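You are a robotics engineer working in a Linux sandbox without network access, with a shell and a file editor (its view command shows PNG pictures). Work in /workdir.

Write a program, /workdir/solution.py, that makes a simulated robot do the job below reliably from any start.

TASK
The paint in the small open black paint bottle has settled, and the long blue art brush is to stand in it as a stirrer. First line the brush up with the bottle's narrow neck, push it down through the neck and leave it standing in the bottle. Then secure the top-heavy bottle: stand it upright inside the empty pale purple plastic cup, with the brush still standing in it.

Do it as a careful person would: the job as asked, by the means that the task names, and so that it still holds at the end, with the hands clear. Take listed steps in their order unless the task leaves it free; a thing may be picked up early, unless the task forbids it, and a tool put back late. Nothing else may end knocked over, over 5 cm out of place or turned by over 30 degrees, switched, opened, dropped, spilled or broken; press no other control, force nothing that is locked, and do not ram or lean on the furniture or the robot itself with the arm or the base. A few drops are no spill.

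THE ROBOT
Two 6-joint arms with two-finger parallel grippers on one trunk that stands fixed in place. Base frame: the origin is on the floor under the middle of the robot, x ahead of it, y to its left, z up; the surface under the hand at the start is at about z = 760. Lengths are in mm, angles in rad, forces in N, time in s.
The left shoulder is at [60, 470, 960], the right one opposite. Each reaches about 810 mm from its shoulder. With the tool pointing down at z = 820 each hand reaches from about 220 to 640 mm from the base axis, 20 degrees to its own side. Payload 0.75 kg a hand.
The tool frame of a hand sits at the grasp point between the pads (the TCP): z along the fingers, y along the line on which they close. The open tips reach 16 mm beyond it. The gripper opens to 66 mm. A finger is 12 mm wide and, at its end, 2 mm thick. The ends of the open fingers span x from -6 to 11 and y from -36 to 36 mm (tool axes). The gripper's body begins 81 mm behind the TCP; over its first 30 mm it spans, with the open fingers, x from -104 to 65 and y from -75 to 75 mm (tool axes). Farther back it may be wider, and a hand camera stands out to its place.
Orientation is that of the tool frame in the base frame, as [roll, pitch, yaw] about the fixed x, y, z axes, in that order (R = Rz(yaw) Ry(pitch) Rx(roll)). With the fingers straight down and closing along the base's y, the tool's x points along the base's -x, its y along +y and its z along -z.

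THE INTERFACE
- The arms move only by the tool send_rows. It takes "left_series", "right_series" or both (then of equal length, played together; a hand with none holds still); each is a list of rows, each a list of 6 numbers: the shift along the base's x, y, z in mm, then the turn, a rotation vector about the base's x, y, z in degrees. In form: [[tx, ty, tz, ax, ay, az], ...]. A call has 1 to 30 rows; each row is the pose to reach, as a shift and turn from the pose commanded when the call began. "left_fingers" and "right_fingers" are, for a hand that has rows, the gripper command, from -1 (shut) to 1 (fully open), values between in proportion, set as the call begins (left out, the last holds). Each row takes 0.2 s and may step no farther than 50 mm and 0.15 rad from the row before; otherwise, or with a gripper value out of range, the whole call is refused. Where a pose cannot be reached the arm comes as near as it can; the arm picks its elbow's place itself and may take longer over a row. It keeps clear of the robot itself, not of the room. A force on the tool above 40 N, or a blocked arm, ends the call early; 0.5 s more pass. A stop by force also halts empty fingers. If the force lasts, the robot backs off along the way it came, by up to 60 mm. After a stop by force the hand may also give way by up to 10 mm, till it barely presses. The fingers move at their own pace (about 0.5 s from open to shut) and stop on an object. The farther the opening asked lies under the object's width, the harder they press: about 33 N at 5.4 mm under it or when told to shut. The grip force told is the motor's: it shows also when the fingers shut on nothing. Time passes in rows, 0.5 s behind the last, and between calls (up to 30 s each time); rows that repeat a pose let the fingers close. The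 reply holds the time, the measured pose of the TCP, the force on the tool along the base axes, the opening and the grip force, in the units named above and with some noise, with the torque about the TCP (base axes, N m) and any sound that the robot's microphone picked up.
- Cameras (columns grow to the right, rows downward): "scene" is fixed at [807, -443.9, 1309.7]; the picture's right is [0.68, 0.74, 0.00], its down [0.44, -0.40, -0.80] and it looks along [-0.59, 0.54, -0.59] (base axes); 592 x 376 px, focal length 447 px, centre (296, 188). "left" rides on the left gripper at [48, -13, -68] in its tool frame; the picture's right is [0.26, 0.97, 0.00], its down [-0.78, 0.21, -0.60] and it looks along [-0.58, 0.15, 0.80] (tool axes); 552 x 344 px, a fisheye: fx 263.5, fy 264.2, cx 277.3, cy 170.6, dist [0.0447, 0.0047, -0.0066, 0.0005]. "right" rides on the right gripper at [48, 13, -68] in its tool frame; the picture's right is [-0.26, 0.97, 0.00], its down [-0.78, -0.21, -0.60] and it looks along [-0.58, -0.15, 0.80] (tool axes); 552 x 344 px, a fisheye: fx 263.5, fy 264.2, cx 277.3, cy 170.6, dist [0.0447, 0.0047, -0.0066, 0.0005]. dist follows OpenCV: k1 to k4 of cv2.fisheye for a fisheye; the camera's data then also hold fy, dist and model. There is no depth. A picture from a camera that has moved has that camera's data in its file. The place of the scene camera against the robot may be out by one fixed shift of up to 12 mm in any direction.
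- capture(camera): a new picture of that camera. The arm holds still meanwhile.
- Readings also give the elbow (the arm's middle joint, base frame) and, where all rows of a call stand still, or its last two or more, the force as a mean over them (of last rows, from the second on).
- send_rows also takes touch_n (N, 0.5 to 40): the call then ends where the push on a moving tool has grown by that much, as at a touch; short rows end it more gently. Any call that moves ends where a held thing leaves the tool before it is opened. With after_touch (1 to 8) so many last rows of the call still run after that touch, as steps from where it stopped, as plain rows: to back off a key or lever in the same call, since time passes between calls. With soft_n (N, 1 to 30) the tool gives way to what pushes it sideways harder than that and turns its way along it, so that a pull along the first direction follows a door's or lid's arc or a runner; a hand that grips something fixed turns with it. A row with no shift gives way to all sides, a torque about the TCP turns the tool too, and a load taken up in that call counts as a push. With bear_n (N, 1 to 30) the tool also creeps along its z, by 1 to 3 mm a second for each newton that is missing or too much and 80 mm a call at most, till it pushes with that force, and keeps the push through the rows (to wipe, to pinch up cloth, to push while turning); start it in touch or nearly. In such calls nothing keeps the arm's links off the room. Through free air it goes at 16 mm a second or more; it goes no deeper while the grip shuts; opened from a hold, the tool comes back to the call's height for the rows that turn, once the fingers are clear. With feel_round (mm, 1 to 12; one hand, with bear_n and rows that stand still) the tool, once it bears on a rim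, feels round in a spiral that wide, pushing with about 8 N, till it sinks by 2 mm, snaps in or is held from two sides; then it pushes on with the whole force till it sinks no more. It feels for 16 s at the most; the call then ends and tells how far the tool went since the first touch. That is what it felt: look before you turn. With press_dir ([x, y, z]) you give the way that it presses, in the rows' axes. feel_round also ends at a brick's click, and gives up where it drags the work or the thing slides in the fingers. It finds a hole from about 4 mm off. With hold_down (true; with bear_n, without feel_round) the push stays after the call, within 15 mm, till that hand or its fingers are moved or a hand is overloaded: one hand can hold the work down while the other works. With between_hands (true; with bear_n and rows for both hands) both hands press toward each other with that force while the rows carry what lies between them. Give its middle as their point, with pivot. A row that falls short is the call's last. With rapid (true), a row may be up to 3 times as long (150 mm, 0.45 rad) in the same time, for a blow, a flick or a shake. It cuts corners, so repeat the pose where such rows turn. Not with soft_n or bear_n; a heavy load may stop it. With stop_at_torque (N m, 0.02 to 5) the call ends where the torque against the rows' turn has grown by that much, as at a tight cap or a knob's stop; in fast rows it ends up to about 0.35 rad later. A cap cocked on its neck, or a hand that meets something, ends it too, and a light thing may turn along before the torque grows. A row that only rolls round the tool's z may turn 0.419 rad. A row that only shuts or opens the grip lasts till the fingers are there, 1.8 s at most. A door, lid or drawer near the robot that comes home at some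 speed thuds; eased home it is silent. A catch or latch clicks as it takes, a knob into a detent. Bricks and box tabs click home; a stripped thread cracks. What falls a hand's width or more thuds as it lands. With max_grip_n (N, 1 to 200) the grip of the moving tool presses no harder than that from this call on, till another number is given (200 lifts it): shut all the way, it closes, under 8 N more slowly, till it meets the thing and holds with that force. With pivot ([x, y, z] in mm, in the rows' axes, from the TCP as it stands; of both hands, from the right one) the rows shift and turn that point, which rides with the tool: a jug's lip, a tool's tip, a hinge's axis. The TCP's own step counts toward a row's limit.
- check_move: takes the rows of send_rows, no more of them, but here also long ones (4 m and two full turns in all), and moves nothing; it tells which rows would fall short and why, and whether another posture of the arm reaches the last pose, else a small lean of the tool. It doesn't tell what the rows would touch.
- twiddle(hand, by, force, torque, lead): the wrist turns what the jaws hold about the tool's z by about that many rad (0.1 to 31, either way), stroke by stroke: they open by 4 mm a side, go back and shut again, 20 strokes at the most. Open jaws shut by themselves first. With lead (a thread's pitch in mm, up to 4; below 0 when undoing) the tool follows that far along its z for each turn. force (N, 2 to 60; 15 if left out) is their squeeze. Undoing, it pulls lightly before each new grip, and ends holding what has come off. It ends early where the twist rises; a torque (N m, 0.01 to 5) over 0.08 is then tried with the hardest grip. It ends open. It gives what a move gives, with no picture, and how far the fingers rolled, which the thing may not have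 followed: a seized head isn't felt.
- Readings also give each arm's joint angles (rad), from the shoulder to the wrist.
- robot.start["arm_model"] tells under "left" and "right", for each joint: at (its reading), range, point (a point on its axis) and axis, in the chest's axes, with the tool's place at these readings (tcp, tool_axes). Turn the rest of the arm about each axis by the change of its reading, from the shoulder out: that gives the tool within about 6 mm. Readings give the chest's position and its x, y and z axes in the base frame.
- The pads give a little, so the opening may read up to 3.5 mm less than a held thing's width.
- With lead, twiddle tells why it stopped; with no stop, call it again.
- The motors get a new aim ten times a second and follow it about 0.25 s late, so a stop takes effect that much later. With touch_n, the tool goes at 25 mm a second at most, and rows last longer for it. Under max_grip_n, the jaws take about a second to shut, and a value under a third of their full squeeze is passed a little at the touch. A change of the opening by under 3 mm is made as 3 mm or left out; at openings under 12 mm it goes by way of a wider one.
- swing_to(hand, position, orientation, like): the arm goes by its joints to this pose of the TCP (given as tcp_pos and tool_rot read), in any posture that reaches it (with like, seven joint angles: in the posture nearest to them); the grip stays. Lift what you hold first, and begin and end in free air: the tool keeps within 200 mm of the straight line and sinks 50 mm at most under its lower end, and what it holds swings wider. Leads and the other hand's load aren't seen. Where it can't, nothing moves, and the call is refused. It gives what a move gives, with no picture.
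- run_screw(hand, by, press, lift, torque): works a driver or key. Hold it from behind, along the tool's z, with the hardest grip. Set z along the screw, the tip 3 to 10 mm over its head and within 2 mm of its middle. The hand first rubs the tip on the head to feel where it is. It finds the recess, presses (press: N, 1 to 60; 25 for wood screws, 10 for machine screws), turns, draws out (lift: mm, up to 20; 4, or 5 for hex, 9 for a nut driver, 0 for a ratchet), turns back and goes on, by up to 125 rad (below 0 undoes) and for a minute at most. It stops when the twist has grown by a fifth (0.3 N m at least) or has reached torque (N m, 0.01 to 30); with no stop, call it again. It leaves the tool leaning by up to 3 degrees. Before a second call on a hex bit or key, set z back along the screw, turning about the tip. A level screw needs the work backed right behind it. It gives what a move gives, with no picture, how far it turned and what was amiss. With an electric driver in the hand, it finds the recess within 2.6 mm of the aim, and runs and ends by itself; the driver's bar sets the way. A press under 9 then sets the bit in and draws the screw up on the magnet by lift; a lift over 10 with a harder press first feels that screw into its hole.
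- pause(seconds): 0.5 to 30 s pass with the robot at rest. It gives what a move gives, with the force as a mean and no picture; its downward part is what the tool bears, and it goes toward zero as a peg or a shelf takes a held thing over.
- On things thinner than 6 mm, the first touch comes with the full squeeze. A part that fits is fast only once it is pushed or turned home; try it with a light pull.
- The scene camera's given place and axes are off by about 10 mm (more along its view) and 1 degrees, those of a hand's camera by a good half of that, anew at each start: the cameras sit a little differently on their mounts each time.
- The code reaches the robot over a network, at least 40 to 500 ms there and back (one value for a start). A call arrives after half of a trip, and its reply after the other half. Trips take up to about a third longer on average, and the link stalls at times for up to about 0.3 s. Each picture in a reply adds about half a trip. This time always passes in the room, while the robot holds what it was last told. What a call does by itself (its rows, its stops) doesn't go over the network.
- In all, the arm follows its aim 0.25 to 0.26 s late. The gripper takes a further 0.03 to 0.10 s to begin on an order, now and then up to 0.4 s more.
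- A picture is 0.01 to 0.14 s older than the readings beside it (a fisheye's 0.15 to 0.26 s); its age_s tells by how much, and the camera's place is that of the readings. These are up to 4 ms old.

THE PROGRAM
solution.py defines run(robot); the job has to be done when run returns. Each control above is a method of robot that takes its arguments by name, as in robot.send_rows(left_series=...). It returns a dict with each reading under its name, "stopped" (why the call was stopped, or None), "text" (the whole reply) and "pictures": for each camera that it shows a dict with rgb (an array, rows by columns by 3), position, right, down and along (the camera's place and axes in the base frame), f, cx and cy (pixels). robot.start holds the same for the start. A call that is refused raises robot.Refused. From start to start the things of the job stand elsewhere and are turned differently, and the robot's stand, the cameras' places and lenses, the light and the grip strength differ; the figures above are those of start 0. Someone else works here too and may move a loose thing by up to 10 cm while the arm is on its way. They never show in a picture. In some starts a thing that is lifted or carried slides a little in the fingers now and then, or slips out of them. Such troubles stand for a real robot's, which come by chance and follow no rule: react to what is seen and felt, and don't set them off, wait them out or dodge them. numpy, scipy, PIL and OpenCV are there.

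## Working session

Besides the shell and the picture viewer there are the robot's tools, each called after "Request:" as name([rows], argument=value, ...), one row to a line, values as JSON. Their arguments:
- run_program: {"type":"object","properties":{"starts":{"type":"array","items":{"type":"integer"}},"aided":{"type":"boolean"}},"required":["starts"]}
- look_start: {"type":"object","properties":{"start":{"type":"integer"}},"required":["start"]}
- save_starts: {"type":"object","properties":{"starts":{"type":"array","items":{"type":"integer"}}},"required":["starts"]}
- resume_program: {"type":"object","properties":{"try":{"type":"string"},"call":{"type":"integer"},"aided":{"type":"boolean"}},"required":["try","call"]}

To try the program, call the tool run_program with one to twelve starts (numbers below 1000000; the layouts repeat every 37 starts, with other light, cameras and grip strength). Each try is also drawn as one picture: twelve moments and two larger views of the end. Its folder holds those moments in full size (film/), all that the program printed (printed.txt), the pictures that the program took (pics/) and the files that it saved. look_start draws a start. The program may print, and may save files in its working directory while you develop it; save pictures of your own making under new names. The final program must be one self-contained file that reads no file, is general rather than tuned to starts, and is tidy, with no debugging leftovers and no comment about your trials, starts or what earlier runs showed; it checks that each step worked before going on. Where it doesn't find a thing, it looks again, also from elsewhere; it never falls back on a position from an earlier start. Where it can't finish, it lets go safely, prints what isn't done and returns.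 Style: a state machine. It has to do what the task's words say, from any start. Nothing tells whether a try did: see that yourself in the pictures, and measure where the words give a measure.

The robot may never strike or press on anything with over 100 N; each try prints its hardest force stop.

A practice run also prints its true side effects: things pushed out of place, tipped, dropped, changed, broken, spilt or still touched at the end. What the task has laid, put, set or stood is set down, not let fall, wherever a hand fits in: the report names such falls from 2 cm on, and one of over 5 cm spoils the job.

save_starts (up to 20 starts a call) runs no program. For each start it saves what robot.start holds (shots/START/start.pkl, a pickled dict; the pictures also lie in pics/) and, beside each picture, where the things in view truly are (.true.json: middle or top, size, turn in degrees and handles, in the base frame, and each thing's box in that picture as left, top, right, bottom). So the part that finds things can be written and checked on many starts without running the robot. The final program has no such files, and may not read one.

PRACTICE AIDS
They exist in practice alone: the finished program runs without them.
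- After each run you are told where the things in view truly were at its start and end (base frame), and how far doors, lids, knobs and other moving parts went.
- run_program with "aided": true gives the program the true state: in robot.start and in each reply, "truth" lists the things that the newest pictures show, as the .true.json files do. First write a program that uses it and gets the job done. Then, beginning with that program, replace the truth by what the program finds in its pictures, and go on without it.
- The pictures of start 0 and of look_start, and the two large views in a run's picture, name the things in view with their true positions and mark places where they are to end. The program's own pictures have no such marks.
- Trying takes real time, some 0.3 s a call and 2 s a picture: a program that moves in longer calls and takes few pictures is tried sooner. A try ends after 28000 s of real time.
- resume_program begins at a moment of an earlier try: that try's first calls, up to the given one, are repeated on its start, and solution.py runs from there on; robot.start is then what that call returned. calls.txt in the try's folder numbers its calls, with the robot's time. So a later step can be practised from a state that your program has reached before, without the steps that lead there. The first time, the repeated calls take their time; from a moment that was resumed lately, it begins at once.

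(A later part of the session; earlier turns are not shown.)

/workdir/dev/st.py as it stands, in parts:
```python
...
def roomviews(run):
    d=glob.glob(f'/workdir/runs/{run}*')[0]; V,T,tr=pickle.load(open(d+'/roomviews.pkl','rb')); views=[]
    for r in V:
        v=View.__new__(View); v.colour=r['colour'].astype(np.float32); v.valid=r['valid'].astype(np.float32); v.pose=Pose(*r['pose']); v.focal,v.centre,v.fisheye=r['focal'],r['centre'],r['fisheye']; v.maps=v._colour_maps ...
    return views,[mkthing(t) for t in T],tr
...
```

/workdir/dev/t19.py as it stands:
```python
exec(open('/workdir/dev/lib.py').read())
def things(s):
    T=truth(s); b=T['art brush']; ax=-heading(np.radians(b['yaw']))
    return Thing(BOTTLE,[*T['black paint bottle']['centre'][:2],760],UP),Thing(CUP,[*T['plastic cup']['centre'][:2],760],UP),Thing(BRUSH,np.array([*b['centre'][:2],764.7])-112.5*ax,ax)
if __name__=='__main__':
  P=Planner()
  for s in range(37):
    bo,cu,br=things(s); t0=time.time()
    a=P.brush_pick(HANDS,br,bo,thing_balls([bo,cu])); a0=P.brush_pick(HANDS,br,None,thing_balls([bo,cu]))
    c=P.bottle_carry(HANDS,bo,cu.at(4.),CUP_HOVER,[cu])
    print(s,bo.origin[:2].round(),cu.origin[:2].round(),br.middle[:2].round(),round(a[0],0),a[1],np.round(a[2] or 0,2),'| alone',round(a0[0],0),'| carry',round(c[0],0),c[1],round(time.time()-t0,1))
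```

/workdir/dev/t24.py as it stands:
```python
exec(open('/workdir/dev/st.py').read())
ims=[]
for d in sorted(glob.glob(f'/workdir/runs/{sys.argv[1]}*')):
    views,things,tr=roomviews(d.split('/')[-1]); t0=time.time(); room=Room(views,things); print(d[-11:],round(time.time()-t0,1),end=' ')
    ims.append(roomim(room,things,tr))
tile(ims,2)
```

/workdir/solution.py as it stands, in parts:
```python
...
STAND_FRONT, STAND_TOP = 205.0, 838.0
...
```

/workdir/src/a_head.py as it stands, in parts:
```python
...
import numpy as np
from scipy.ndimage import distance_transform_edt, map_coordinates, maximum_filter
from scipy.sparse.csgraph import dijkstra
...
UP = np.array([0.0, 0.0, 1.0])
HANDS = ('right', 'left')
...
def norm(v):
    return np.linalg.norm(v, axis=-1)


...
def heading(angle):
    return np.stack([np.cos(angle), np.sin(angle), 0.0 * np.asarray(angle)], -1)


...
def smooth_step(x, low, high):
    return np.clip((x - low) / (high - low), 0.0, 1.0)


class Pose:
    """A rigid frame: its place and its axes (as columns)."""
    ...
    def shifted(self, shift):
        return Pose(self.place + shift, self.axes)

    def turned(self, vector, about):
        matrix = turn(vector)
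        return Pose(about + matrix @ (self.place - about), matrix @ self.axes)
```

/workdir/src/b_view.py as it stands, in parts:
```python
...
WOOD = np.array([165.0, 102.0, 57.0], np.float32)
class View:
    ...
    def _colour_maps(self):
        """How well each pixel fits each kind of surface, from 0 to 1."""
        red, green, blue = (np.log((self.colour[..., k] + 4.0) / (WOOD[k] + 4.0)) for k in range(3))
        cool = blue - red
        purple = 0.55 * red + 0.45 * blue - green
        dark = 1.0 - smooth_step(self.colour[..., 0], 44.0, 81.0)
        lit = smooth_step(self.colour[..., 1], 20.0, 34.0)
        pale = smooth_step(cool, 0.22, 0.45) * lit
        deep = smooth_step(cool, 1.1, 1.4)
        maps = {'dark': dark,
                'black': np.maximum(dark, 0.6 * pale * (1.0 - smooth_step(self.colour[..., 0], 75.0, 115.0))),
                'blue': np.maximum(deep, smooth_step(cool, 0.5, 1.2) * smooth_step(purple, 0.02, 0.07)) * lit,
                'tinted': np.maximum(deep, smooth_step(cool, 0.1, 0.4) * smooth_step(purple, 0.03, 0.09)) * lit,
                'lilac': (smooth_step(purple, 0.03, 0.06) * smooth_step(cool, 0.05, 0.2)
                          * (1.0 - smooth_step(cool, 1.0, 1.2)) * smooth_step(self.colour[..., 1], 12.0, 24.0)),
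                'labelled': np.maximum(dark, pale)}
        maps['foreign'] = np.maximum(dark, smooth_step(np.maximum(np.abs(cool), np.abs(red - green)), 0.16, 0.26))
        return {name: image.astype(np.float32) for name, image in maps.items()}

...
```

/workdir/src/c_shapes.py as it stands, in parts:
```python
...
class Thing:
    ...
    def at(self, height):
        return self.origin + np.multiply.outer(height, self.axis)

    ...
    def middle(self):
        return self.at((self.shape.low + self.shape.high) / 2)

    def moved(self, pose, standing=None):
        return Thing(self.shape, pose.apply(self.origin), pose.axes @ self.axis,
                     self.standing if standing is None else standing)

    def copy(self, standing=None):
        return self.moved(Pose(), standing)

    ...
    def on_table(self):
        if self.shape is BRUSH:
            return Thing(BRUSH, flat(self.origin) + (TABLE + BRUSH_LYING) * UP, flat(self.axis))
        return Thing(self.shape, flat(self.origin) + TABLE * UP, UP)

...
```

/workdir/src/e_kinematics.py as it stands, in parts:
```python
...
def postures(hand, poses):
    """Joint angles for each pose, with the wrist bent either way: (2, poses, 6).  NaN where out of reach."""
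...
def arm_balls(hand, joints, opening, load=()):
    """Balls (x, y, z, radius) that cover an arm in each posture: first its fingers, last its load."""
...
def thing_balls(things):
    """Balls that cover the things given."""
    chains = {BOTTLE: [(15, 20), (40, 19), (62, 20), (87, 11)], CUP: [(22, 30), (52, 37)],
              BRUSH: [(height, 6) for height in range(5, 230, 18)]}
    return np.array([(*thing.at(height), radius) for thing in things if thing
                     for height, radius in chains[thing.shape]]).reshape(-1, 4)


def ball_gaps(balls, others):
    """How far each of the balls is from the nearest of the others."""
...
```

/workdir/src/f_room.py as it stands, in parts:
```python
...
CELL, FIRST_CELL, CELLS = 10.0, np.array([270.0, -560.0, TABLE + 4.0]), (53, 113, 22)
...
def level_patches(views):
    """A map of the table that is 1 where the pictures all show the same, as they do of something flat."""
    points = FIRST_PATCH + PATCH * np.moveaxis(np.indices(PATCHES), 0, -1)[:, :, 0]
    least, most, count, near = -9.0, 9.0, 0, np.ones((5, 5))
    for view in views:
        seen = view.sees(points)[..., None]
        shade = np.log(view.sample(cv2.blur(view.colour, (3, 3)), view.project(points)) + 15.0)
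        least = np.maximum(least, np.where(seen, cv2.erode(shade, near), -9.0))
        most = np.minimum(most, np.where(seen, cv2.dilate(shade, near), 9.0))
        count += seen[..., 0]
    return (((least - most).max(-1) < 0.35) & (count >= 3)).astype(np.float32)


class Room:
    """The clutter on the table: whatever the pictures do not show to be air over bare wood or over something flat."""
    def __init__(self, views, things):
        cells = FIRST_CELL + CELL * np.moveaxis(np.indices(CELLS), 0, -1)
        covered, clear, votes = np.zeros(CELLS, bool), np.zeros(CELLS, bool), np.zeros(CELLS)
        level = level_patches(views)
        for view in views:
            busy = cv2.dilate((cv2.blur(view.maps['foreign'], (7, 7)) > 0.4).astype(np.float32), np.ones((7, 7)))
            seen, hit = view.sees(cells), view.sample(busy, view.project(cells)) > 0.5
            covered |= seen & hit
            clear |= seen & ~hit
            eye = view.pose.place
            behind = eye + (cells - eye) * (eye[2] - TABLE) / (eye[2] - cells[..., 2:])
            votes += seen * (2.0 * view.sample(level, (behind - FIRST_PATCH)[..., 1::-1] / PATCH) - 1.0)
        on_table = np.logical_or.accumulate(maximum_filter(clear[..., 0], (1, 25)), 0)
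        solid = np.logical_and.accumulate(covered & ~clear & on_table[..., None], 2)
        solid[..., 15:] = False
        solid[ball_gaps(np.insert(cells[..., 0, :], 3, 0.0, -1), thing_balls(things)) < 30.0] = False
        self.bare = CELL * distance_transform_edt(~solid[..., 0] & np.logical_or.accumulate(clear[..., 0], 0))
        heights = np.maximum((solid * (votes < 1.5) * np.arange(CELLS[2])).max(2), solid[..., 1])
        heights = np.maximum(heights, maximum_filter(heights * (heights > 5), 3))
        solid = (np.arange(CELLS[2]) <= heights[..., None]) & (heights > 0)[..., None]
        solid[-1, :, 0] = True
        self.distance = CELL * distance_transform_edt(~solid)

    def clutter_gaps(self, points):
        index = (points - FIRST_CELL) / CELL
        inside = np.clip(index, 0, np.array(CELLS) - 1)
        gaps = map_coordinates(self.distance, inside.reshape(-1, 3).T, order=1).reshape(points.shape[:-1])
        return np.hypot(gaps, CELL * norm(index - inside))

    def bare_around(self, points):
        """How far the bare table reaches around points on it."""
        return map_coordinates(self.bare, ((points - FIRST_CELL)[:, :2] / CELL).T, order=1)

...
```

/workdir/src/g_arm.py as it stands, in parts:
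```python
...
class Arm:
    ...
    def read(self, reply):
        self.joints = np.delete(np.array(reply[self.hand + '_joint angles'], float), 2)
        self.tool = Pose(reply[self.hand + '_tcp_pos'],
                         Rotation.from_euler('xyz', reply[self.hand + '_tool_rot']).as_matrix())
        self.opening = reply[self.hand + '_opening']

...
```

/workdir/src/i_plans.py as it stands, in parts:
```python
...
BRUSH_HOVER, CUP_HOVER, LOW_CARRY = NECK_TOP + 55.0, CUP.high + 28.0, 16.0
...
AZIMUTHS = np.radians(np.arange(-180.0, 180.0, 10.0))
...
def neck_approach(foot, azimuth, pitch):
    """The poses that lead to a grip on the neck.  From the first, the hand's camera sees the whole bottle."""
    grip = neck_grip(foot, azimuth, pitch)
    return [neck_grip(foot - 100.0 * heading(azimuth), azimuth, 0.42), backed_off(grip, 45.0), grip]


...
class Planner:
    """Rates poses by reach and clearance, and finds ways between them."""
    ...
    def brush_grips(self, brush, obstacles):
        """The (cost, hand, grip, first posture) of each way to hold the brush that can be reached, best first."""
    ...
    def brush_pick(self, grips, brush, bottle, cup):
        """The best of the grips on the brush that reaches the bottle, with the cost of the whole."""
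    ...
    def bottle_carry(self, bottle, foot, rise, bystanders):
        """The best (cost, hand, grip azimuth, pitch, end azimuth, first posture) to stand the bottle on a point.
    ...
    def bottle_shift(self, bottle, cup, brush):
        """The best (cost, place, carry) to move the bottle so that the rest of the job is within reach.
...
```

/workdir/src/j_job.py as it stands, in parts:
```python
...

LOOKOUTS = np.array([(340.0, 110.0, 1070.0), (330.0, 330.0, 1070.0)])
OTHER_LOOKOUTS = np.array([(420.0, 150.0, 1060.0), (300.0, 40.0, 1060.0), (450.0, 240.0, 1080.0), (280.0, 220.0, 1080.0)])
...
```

View /workdir/dev/g.png

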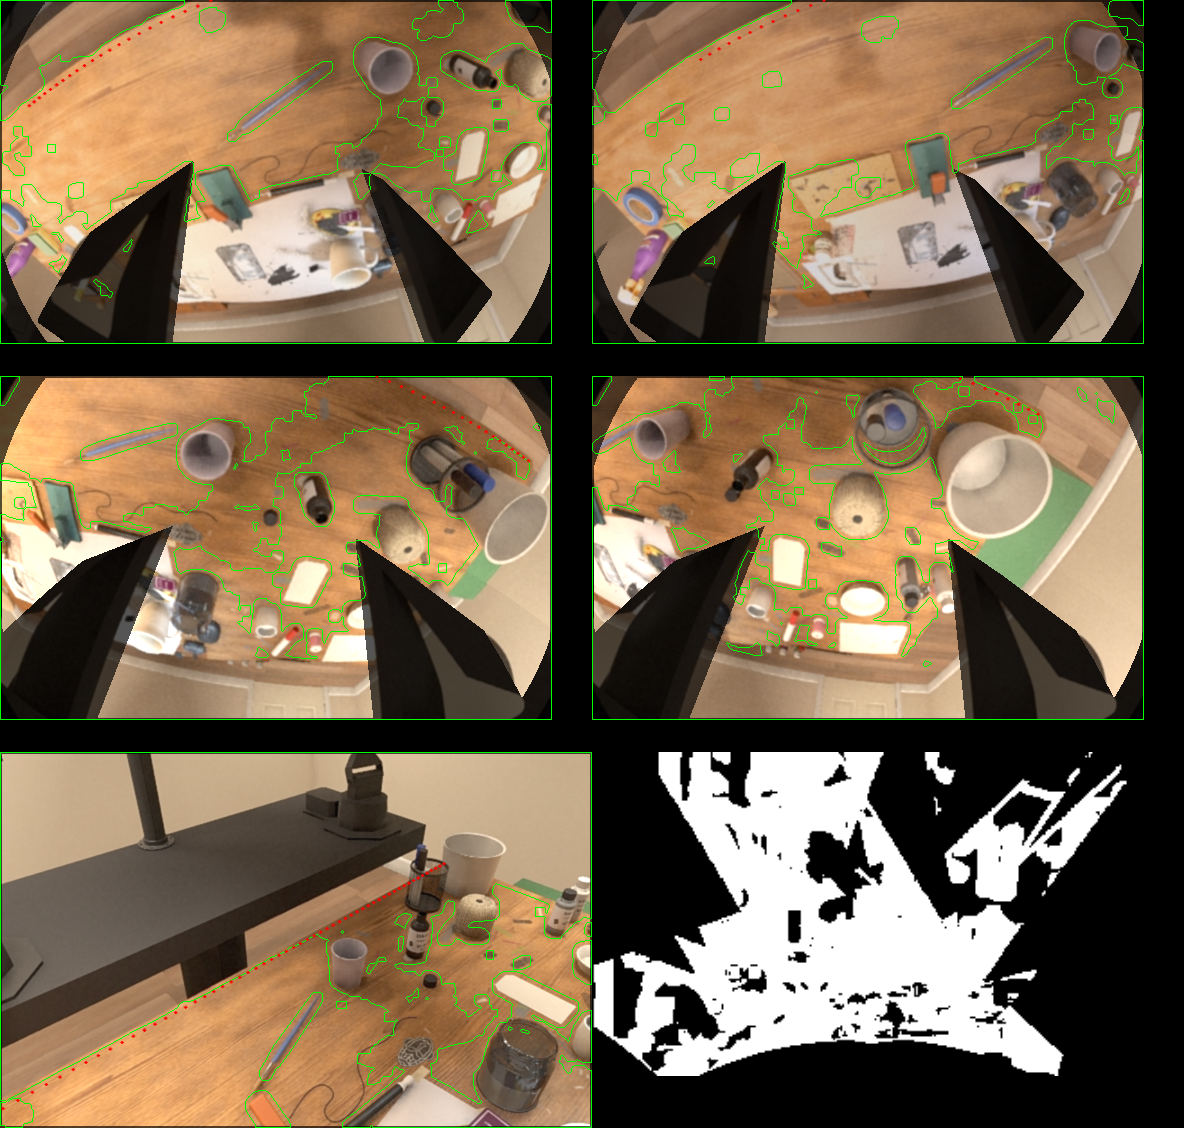

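```bash
cd /workdir && python - <<'E'
s=open('src/f_room.py').read()
s=s.replace("covered, clear, votes = np.zeros(CELLS, bool), np.zeros(CELLS, bool), np.zeros(CELLS)","covered, clear, votes = np.zeros(CELLS, int), np.zeros(CELLS, bool), np.zeros(CELLS)")
s=s.replace("covered |= seen & hit","covered += seen & hit")
s=s.replace('''        on_table = np.logical_or.accumulate(maximum_filter(clear[..., 0], (1, 25)), 0)
        solid = np.logical_and.accumulate(covered & ~clear & on_table[..., None], 2)
''','''        front = np.argmax(clear[..., 0].mean(1) > 0.45) + 2
        solid = np.logical_and.accumulate((covered >= 2) & ~clear, 2)
        solid[:front] = False
''')
s=s.replace("self.bare = CELL * distance_transform_edt(~solid[..., 0] & np.logical_or.accumulate(clear[..., 0], 0))","self.bare = CELL * distance_transform_edt(~solid[..., 0] & (np.arange(CELLS[0]) >= front)[:, None])")
open('src/f_room.py','w').write(s)
s=open('src/j_job.py').read()
s=s.replace("(330.0, 330.0, 1070.0)","(310.0, 330.0, 1070.0)")
open('src/j_job.py','w').write(s)
E
python dev/t24.py 022
```

```text
/022_start0 0.2 [('pen pot', 11), ('ball of t', 27)]
022_start10 0.2 [('pen pot', 11), ('lid', 83), ('lever pun', 19), ('grey pain', 31), ('white pai', 84)]
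022_start14 0.2 [('pen pot', 13), ('ball of t', 10), ('lever pun', 15), ('grey pain', 74)]
022_start20 0.2 []
022_start21 0.2 [('pen pot', 11)]
022_start30 0.2 [('pen pot', 11), ('ball of t', 9)]
```

View /workdir/dev/g.png

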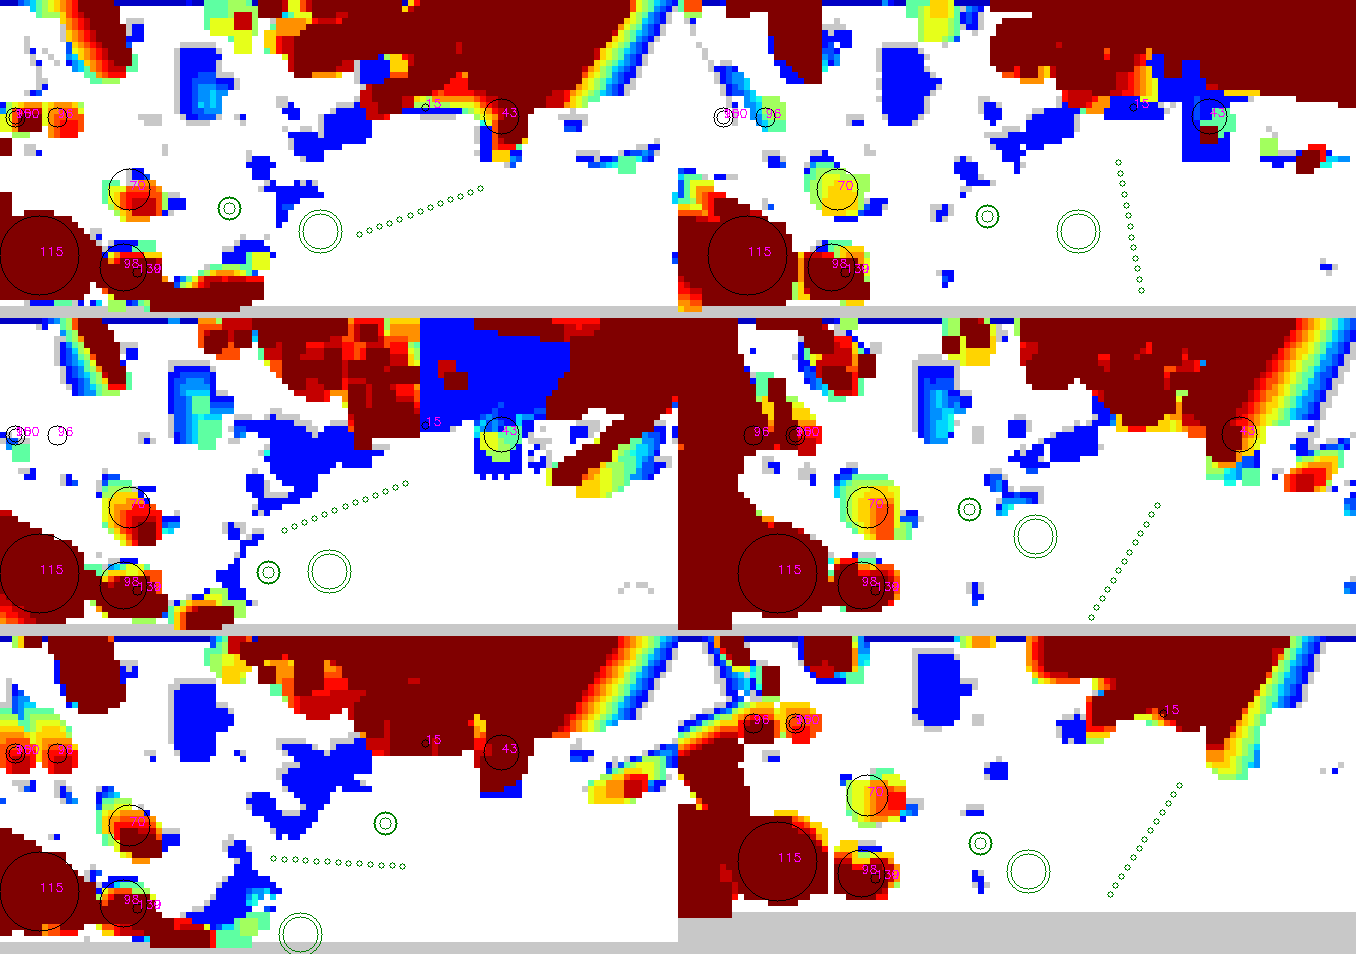

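```bash
cd /workdir && cat > dev/t26.py <<'E'
exec(open('/workdir/dev/st.py').read())
ims=[]
for run in sys.argv[1:]:
  views,things,tr=roomviews(run)
  for v in (views[2],views[3],views[4]):
    r,g,b=(np.log((v.colour[...,k]+4)/(WOOD[k]+4)) for k in range(3)); cool=cv2.blur(b-r,(5,5))
    im=cv2.applyColorMap(np.clip(cool/0.8*255+40,0,255).astype(np.uint8),cv2.COLORMAP_JET); im[v.valid<.5]=0; im[v.colour[...,0]<60]=255; ims.append(cv2.resize(im,(480,300)))
ims.append(cv2.applyColorMap(np.tile(np.clip(np.linspace(-.1,.7,480)/0.8*255+40,0,255).astype(np.uint8),(20,1)),cv2.COLORMAP_JET))
tile(ims,3)
E
python dev/t26.py 022_start0 022_start14 022_start21
```

```text
(no output)
```

View /workdir/dev/g.png

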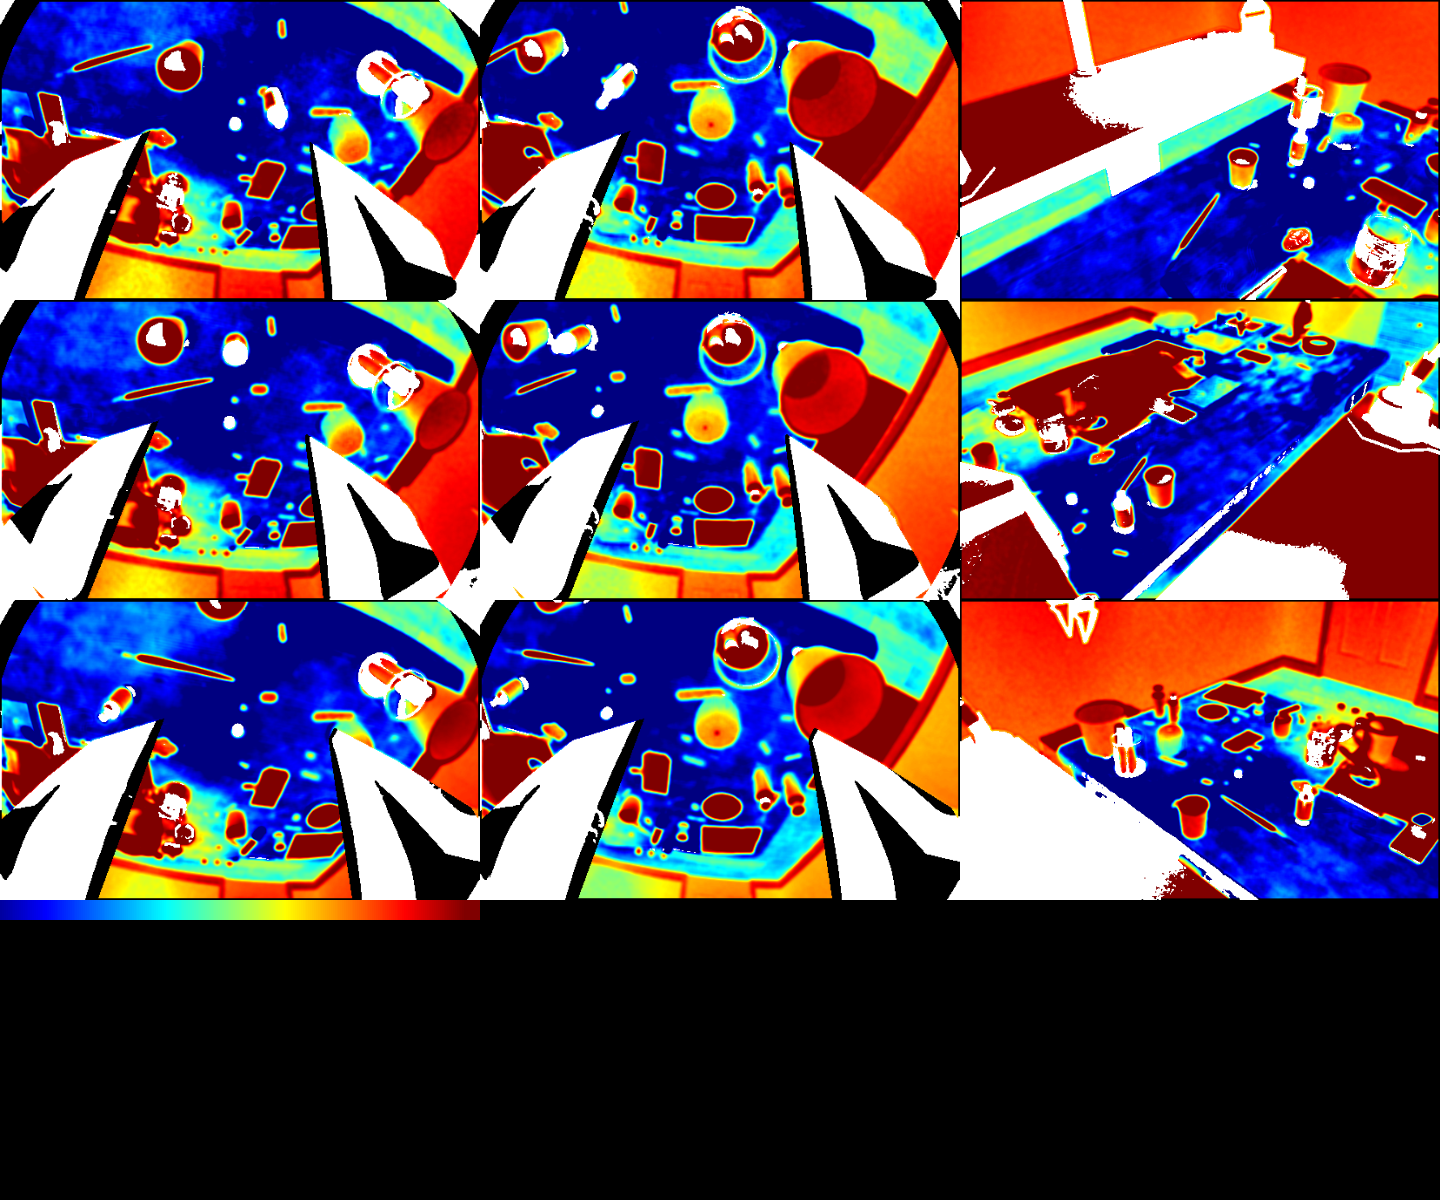

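```bash
cd /workdir && python - <<'E'
s=open('src/b_view.py').read()
s=s.replace("maps['foreign'] = np.maximum(dark, smooth_step(np.maximum(np.abs(cool), np.abs(red - green)), 0.16, 0.26))",
"maps['foreign'] = np.maximum(dark, smooth_step(np.maximum(np.abs(cool + 0.16) - 0.16, np.abs(red - green) - 0.05), 0.12, 0.22))")
s=s.replace("""        maps['foreign'] = np.maximum(dark, smooth_step(np.maximum(np.abs(cool + 0.16) - 0.16, np.abs(red - green) - 0.05), 0.12, 0.22))
""","""        off_wood = np.maximum(np.abs(cool + 0.16) - 0.16, np.abs(red - green) - 0.05)
        maps['foreign'] = np.maximum(dark, smooth_step(off_wood, 0.12, 0.22))
""")
open('src/b_view.py','w').write(s)
s=open('src/f_room.py').read()
s=s.replace("covered, clear, votes = np.zeros(CELLS, int), np.zeros(CELLS, bool), np.zeros(CELLS)","covered, clear, votes = np.zeros(CELLS, bool), np.zeros(CELLS, bool), np.zeros(CELLS)")
s=s.replace("covered += seen & hit","covered |= seen & hit").replace("(covered >= 2) & ~clear","covered & ~clear")
open('src/f_room.py','w').write(s)
E
python dev/t24.py 022
```

```text
/022_start0 0.2 [('pen pot', 11), ('ball of t', 21)]
022_start10 0.2 [('pen pot', 11), ('lever pun', 19)]
022_start14 0.2 [('pen pot', 13), ('lever pun', 15)]
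022_start20 0.2 []
022_start21 0.2 [('pen pot', 11)]
022_start30 0.2 [('pen pot', 10), ('ball of t', 9)]
```

View /workdir/dev/g.png

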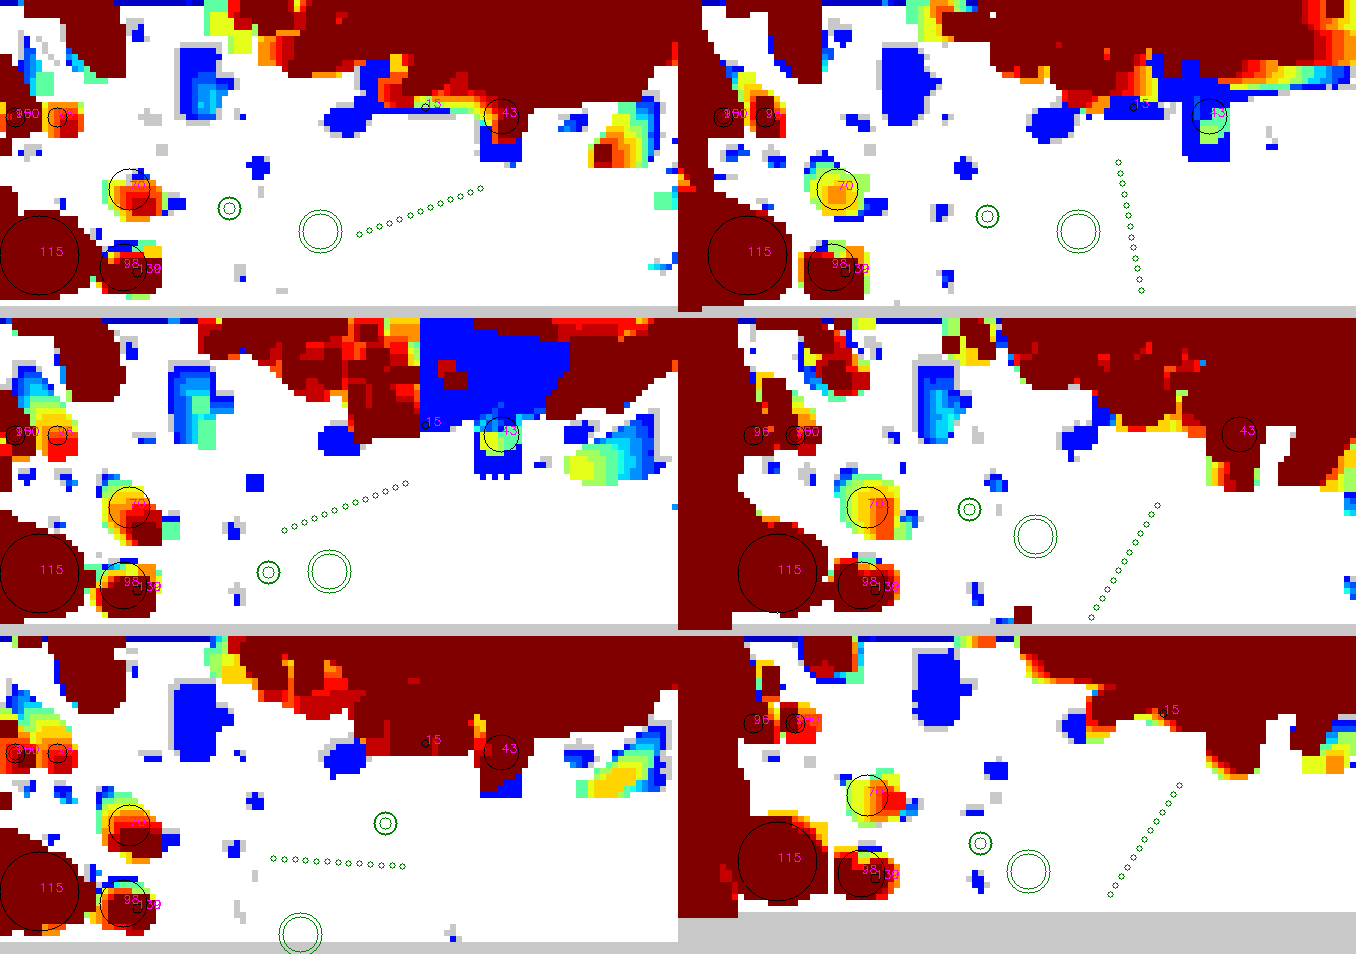

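```bash
cd /workdir && python - <<'E'
s=open('src/f_room.py').read()
s=s.replace('''        heights = np.maximum((solid * (votes < 1.5) * np.arange(CELLS[2])).max(2), solid[..., 1])
        heights = np.maximum(heights, maximum_filter(heights * (heights > 5), 3))
''','''        heights = (solid * (votes < 1.5) * np.arange(CELLS[2])).max(2) * binary_opening(solid[..., 1], np.ones((2, 2)))
        heights = np.maximum.reduce([heights, solid[..., 1], maximum_filter(heights * (heights > 5), 3)])
''')
s=s.replace("return np.hypot(gaps, CELL * norm(index - inside))","return np.hypot(gaps, CELL * norm(index - inside)) - 5.0")
open('src/f_room.py','w').write(s)
s=open('src/a_head.py').read()
s=s.replace("import distance_transform_edt,","import binary_opening, distance_transform_edt,")
open('src/a_head.py','w').write(s)
E
cat > dev/t27.py <<'E'
exec(open('/workdir/dev/st.py').read())
exec(open('/workdir/dev/t19.py').read().split("if __name__")[0].split('\n',1)[1])
R0=Room(*roomviews('022_start21')[:2])
def room_for(s):
    T=truth(s)
    for n,c in (('ball of twine',(480,350)),('pen pot',(350,360)),('lever punch',(602,-270)),('awl',(618,-142))):
        if n in T: d=np.round((np.array(T[n]['centre'][:2])-c)/10).astype(int); break
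    R=copy.copy(R0); ix=np.clip(np.arange(CELLS[0])-d[0],0,CELLS[0]-1); iy=np.clip(np.arange(CELLS[1])-d[1],0,CELLS[1]-1)
    R.distance=R0.distance[ix][:,iy]; R.bare=R0.bare[ix][:,iy]; return R
P=Planner(); rng=np.random.default_rng(1)
def one(s,bo,cu,br,quiet=False):
    t0=time.time(); G=P.brush_grips(br,thing_balls([bo,cu])); a=P.brush_pick(G,br,bo,cu)
    c=P.bottle_carry(bo,cu.at(4.),CUP_HOVER,[cu]); sh=''
    if a[0]>130 or c[0]>130: z=P.bottle_shift(bo,cu,br); sh=(round(z[0]),(z[1]-bo.origin)[:2].round().tolist(),z[2][1]) if np.isfinite(z[0]) else 'NONE'
    if sh or not quiet or a[0]>50 or c[0]>50: print(s,bo.origin[:2].round(),cu.origin[:2].round(),br.middle[:2].round(),round(a[0],0),a[1],np.round(a[2] or 0,2),'| alone',G and round(G[0][0],0),'| carry',round(c[0],0),c[1],np.round(c[2:5] if c[1] else 0,2),sh,round(time.time()-t0,1))
if __name__=='__main__':
  for s in range(37):
    bo,cu,br=things(s); P.room=room_for(s)
    if sys.argv[1]=='0': one(s,bo,cu,br,len(sys.argv)>2); continue
    for k in range(3):
        for _ in range(200):
            T=[bo,cu,br]; T[k]=T[k].moved(Pose().turned(UP*rng.uniform(-.4,.4),T[k].middle).shifted(heading(rng.uniform(0,7))*rng.uniform(50,100)))
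            B=thing_balls([T[k]])
            if ball_gaps(B,thing_balls(T[:k]+T[k+1:])).min()>15 and 290<T[k].middle[0]<560 and (P.room.bare_around(B[:,:3])-B[:,3]).min()>5: break
        else: continue
        one((s,k),*T,True)
E
time python dev/t27.py 0 q
```

```text
Traceback (most recent call last):
  File "/workdir/dev/t27.py", line 10, in <module>
    P=Planner(); rng=np.random.default_rng(1)
  File "/workdir/src/i_plans.py", line 57, in __init__
    self.room = Room([], [])
                ~~~~^^^^^^^^
  File "/workdir/src/f_room.py", line 27, in __init__
    level = level_patches(views)
  File "/workdir/src/f_room.py", line 18, in level_patches
    return (((least - most).max(-1) < 0.35) & (count >= 3)).astype(np.float32)
             ^^^^^^^^^^^^^^^^^^
AttributeError: 'float' object has no attribute 'max'

real	0m0.774s
user	0m0.874s
sys	0m0.107s
```

```bash
cd /workdir && python - <<'E'
s=open('src/f_room.py').read()
s=s.replace("least, most, count, near = -9.0, 9.0, 0, np.ones((5, 5))","least, most, count, near = np.full(points.shape, -9.0), 9.0, 0, np.ones((5, 5))")
open('src/f_room.py','w').write(s)
E
time python dev/t27.py 0 q
```

```text
0 [450. 191.] [413.  37.] [ 438. -106.] 108.0 right [143.     0.     1.    -0.15] | alone 11.0 | carry 61.0 left [ 0.52  0.35 -0.52]  0.3
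1 [428. 118.] [373. -53.] [ 468. -205.] 30.0 right [156.     0.     1.    -0.15] | alone 25.0 | carry 55.0 left [-0.52  0.21 -1.4 ]  0.2
2 [500. 195.] [397.  -4.] [ 486. -164.] inf None 0 | alone 7.0 | carry 30.0 left [-0.17  0.21 -1.22] (95, [-69.0, -58.0], 'left') 8.3
3 [382. 142.] [298.  23.] [ 397. -208.] 20.0 right [143.     0.     1.    -0.15] | alone 6.0 | carry 87.0 right [1.57 0.21 1.92]  0.1
4 [500. 181.] [388. 142.] [462. -83.] inf None 0 | alone 34.0 | carry 46.0 left [-0.7   0.35 -0.87] (187, [-23.0, -128.0], 'left') 8.3
8 [424. 116.] [351. -69.] [ 488. -160.] 30.0 right [156.    0.    1.   -0.3] | alone 17.0 | carry 57.0 right [0.7  0.21 1.4 ]  0.2
9 [480. 199.] [327. 101.] [373. -92.] inf None 0 | alone 1.0 | carry 81.0 left [ 0.    0.35 -1.05] (161, [-23.0, -128.0], 'left') 2.6
12 [442.  89.] [325.  24.] [389.  -9.] 129.0 right [130.    -0.26   1.     0.  ] | alone 56.0 | carry 11.0 left [-0.87  0.21 -1.57]  0.2
14 [374. 120.] [374.  18.] [473.  18.] 91.0 left [170.     0.42  -1.     0.15] | alone 83.0 | carry inf None 0 NONE 0.3
16 [385.  94.] [349.  16.] [ 448. -182.] 24.0 right [156.     0.21   1.    -0.15] | alone 1.0 | carry inf None 0 NONE 1.4
17 [494. 123.] [381. 176.] [359. -58.] 58.0 right [156.   0.  -1.   0.] | alone 14.0 | carry 46.0 left [-1.75  0.35 -2.27]  0.3
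19 [416. 136.] [328.  38.] [463. -33.] 69.0 right [156.    0.    1.   -0.3] | alone 22.0 | carry 107.0 right [1.57 0.35 1.57]  0.1
21 [486. -72.] [300.  73.] [423.  32.] 54.0 left [156.     0.21  -1.     0.  ] | alone 32.0 | carry 15.0 right [0.87 0.21 1.92]  0.3
24 [438. 165.] [ 346. -123.] [ 460. -168.] 70.0 right [156.   0.   1.   0.] | alone 22.0 | carry 76.0 left [-0.35  0.21 -1.4 ]  0.2
26 [465. 144.] [353.  97.] [ 478. -206.] 109.0 right [156.   0.  -1.   0.] | alone 22.0 | carry 139.0 right [1.4  0.21 1.4 ] (290, [23.0, -128.0], 'right') 2.2
27 [431. 156.] [ 375. -147.] [396. -32.] 74.0 right [143.     0.     1.     0.15] | alone 22.0 | carry 85.0 right [1.4  0.21 1.4 ]  0.2
30 [448.  68.] [402. -13.] [ 435. -196.] 16.0 right [170.   0.   1.   0.] | alone 1.0 | carry 71.0 left [-0.35  0.35 -0.7 ]  0.1
31 [416. -20.] [ 353. -153.] [ 493. -106.] 50.0 right [143.     0.     1.    -0.15] | alone 14.0 | carry 29.0 right [1.92 0.35 1.92]  0.2
32 [496.  56.] [398.  73.] [467. -63.] 27.0 right [143.     0.     1.     0.15] | alone 16.0 | carry 54.0 right [1.22 0.21 1.4 ]  0.2
34 [494.  36.] [378. 129.] [325. -89.] 55.0 right [143.     0.     1.     0.15] | alone 40.0 | carry 25.0 left [-1.57  0.35 -2.09]  0.3
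real	0m30.350s
user	0m30.425s
sys	0m0.120s
```

```bash
cd /workdir && cat > dev/t28.py <<'E'
exec(open('/workdir/dev/t27.py').read().split("if __name__=='__main__':\n  for")[0])
for s in map(int,sys.argv[1:]):
    bo,cu,br=things(s); P.room=room_for(s); print('layout',s,bo.origin,cu.origin)
    for hand in HANDS:
      for pitch in (.35,):
        for az in AZIMUTHS[::1]:
            mv=neck_approach(bo.origin,az,pitch); mv.append(mv[-1].shifted(CUP_HOVER*UP)); J=postures(hand,mv)
            for w in (0,1):
                if np.isfinite(J[w,2]).all() and abs(J[w,2,4])<1.95:
                    q=np.nan_to_num(J[w]); B=arm_balls(hand,q,66.); c=B[...,:3]; r=B[...,3]
                    if w==0 or True: print(hand[0],round(np.degrees(az)),w,'bend',np.round(J[w,:,4],1),'roll',np.round(J[w,2,3],1),'clut',(P.room.clutter_gaps(c)-r).min(-1)[:3].astype(int),'cup',ball_gaps(B,thing_balls([cu])).min(-1)[:3].astype(int),'stand',(np.maximum(c[...,0]-STAND_FRONT,c[...,2]-STAND_TOP)-r).min(-1)[:3].astype(int)) if abs(J[w,2,3])<1.75 else 0
E
python dev/t28.py 16
```

```text
layout 16 [385.  94. 760.] [349.  16. 760.]
r 10 0 bend [1.1 1.1 1.  1.1] roll -1.4 clut [127 108  75] cup [23 16  2] stand [-18   6  30]
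r 10 1 bend [-1.1 -1.1 -1.  -1.1] roll 1.7 clut [127 108  75] cup [23 16  2] stand [-18   6  30]
r 20 0 bend [0.9 0.9 0.9 0.9] roll -1.6 clut [150 116  78] cup [10 12  3] stand [-18   6  30]
r 20 1 bend [-0.9 -0.9 -0.9 -0.9] roll 1.5 clut [150 116  78] cup [10 12  3] stand [-18   6  30]
r 30 1 bend [-0.8 -0.8 -0.7 -0.7] roll 1.3 clut [155 119  82] cup [ 1 11 -1] stand [-9 18 30]
r 40 1 bend [-0.7 -0.6 -0.6 -0.5] roll 1.0 clut [153 116  79] cup [ -4  12 -14] stand [ 0 33 36]
r 50 1 bend [-0.6 -0.5 -0.5 -0.3] roll 0.5 clut [149 113  76] cup [ -4   7 -26] stand [16 37 48]
r 60 1 bend [-0.6 -0.5 -0.4 -0.2] roll 0.0 clut [143 109  72] cup [  2   1 -34] stand [28 40 49]
r 70 1 bend [-0.6 -0.5 -0.5 -0.3] roll -0.5 clut [132 105  69] cup [  2   1 -34] stand [39 58 72]
r 80 1 bend [-0.7 -0.6 -0.6 -0.5] roll -1.0 clut [133 101  67] cup [ -3   6 -26] stand [69 78 85]
r 90 1 bend [-0.8 -0.8 -0.7 -0.7] roll -1.3 clut [128  97  65] cup [ -4  12 -15] stand [101 101 101]
r 100 0 bend [0.9 0.9 0.9 0.9] roll 1.6 clut [100  93  64] cup [ 0 11 -2] stand [132 124 117]
r 100 1 bend [-0.9 -0.9 -0.9 -0.9] roll -1.5 clut [100  93  64] cup [ 0 11 -2] stand [132 124 117]
r 110 0 bend [1.1 1.1 1.  1.1] roll 1.4 clut [75 89 64] cup [10 12  3] stand [155 141 126]
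r 110 1 bend [-1.1 -1.1 -1.  -1.1] roll -1.7 clut [75 89 64] cup [10 12  3] stand [155 141 126]
l -150 0 bend [nan nan 1.9 2. ] roll 1.0 clut [197 197  24] cup [528 528  31] stand [235 235 130]
l -140 0 bend [1.9 1.8 1.7 1.8] roll 1.1 clut [-13  -2  16] cup [131  81  36] stand [126 142 145]
l -130 0 bend [1.7 1.6 1.5 1.6] roll 1.2 clut [-32 -12   6] cup [136  86  42] stand [152 160 141]
l -120 0 bend [1.5 1.4 1.4 1.4] roll 1.3 clut [-32 -17 -16] cup [141  91  48] stand [167 156 135]
l -110 0 bend [1.3 1.3 1.2 1.3] roll 1.4 clut [-37 -24 -22] cup [141  91  48] stand [160 141 126]
l -110 1 bend [-1.3 -1.3 -1.2 -1.3] roll -1.7 clut [-37 -24 -22] cup [141  91  48] stand [160 141 126]
l -100 0 bend [1.2 1.2 1.1 1.1] roll 1.6 clut [-32 -19 -18] cup [137  86  42] stand [134 124 117]
l -100 1 bend [-1.2 -1.2 -1.1 -1.1] roll -1.5 clut [-32 -19 -18] cup [137  86  42] stand [134 124 117]
l -90 1 bend [-1.1 -1.1 -1.  -1. ] roll -1.3 clut [-32 -10  -9] cup [131  81  36] stand [101 101 100]
l -80 1 bend [-1.  -1.  -0.9 -0.8] roll -1.0 clut [-37 -24 -22] cup [124  75  31] stand [69 78 85]
l -70 1 bend [-0.9 -0.9 -0.9 -0.7] roll -0.7 clut [-37 -24 -22] cup [116  68  26] stand [39 58 72]
l -60 1 bend [-0.9 -0.9 -0.8 -0.5] roll -0.4 clut [-32 -11 -10] cup [107  62  22] stand [28 40 49]
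l -50 1 bend [-0.9 -0.9 -0.8 -0.5] roll -0.0 clut [-26  -2  13] cup [97 54 19] stand [16 37 48]
l -40 1 bend [-0.9 -0.9 -0.8 -0.5] roll 0.3 clut [ 4  8 34] cup [86 47 17] stand [ 0 33 36]
l -30 1 bend [-0.9 -0.9 -0.9 -0.6] roll 0.7 clut [26 27 43] cup [74 40 15] stand [-9 18 30]
l -20 1 bend [-1.  -1.  -0.9 -0.8] roll 1.0 clut [53 51 53] cup [62 33 12] stand [-18   6  30]
l -10 1 bend [-1.1 -1.  -1.  -0.9] roll 1.3 clut [78 72 68] cup [49 27  8] stand [-18   6  30]
l 0 0 bend [1.2 1.1 1.1 1.1] roll -1.6 clut [104  92  72] cup [36 22  4] stand [-18   6  30]
l 0 1 bend [-1.2 -1.1 -1.1 -1.1] roll 1.5 clut [104  92  72] cup [36 22  4] stand [-18   6  30]
l 10 0 bend [1.3 1.3 1.2 1.2] roll -1.5 clut [127 108  75] cup [23 16  2] stand [-18   6  30]
l 10 1 bend [-1.3 -1.3 -1.2 -1.2] roll 1.7 clut [127 108  75] cup [23 16  2] stand [-18   6  30]
l 20 0 bend [1.5 1.4 1.3 1.4] roll -1.3 clut [150 116  78] cup [10 12  3] stand [-18   6  30]
l 30 0 bend [1.6 1.6 1.5 1.6] roll -1.2 clut [155 119  82] cup [ 1 11 -1] stand [-9 18 30]
l 40 0 bend [1.8 1.7 1.7 1.7] roll -1.1 clut [153 116  79] cup [ -4  12 -14] stand [ 0 33 36]
l 50 0 bend [nan 1.9 1.8 1.9] roll -1.0 clut [197 113  76] cup [528   7 -26] stand [235  37  48]
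```

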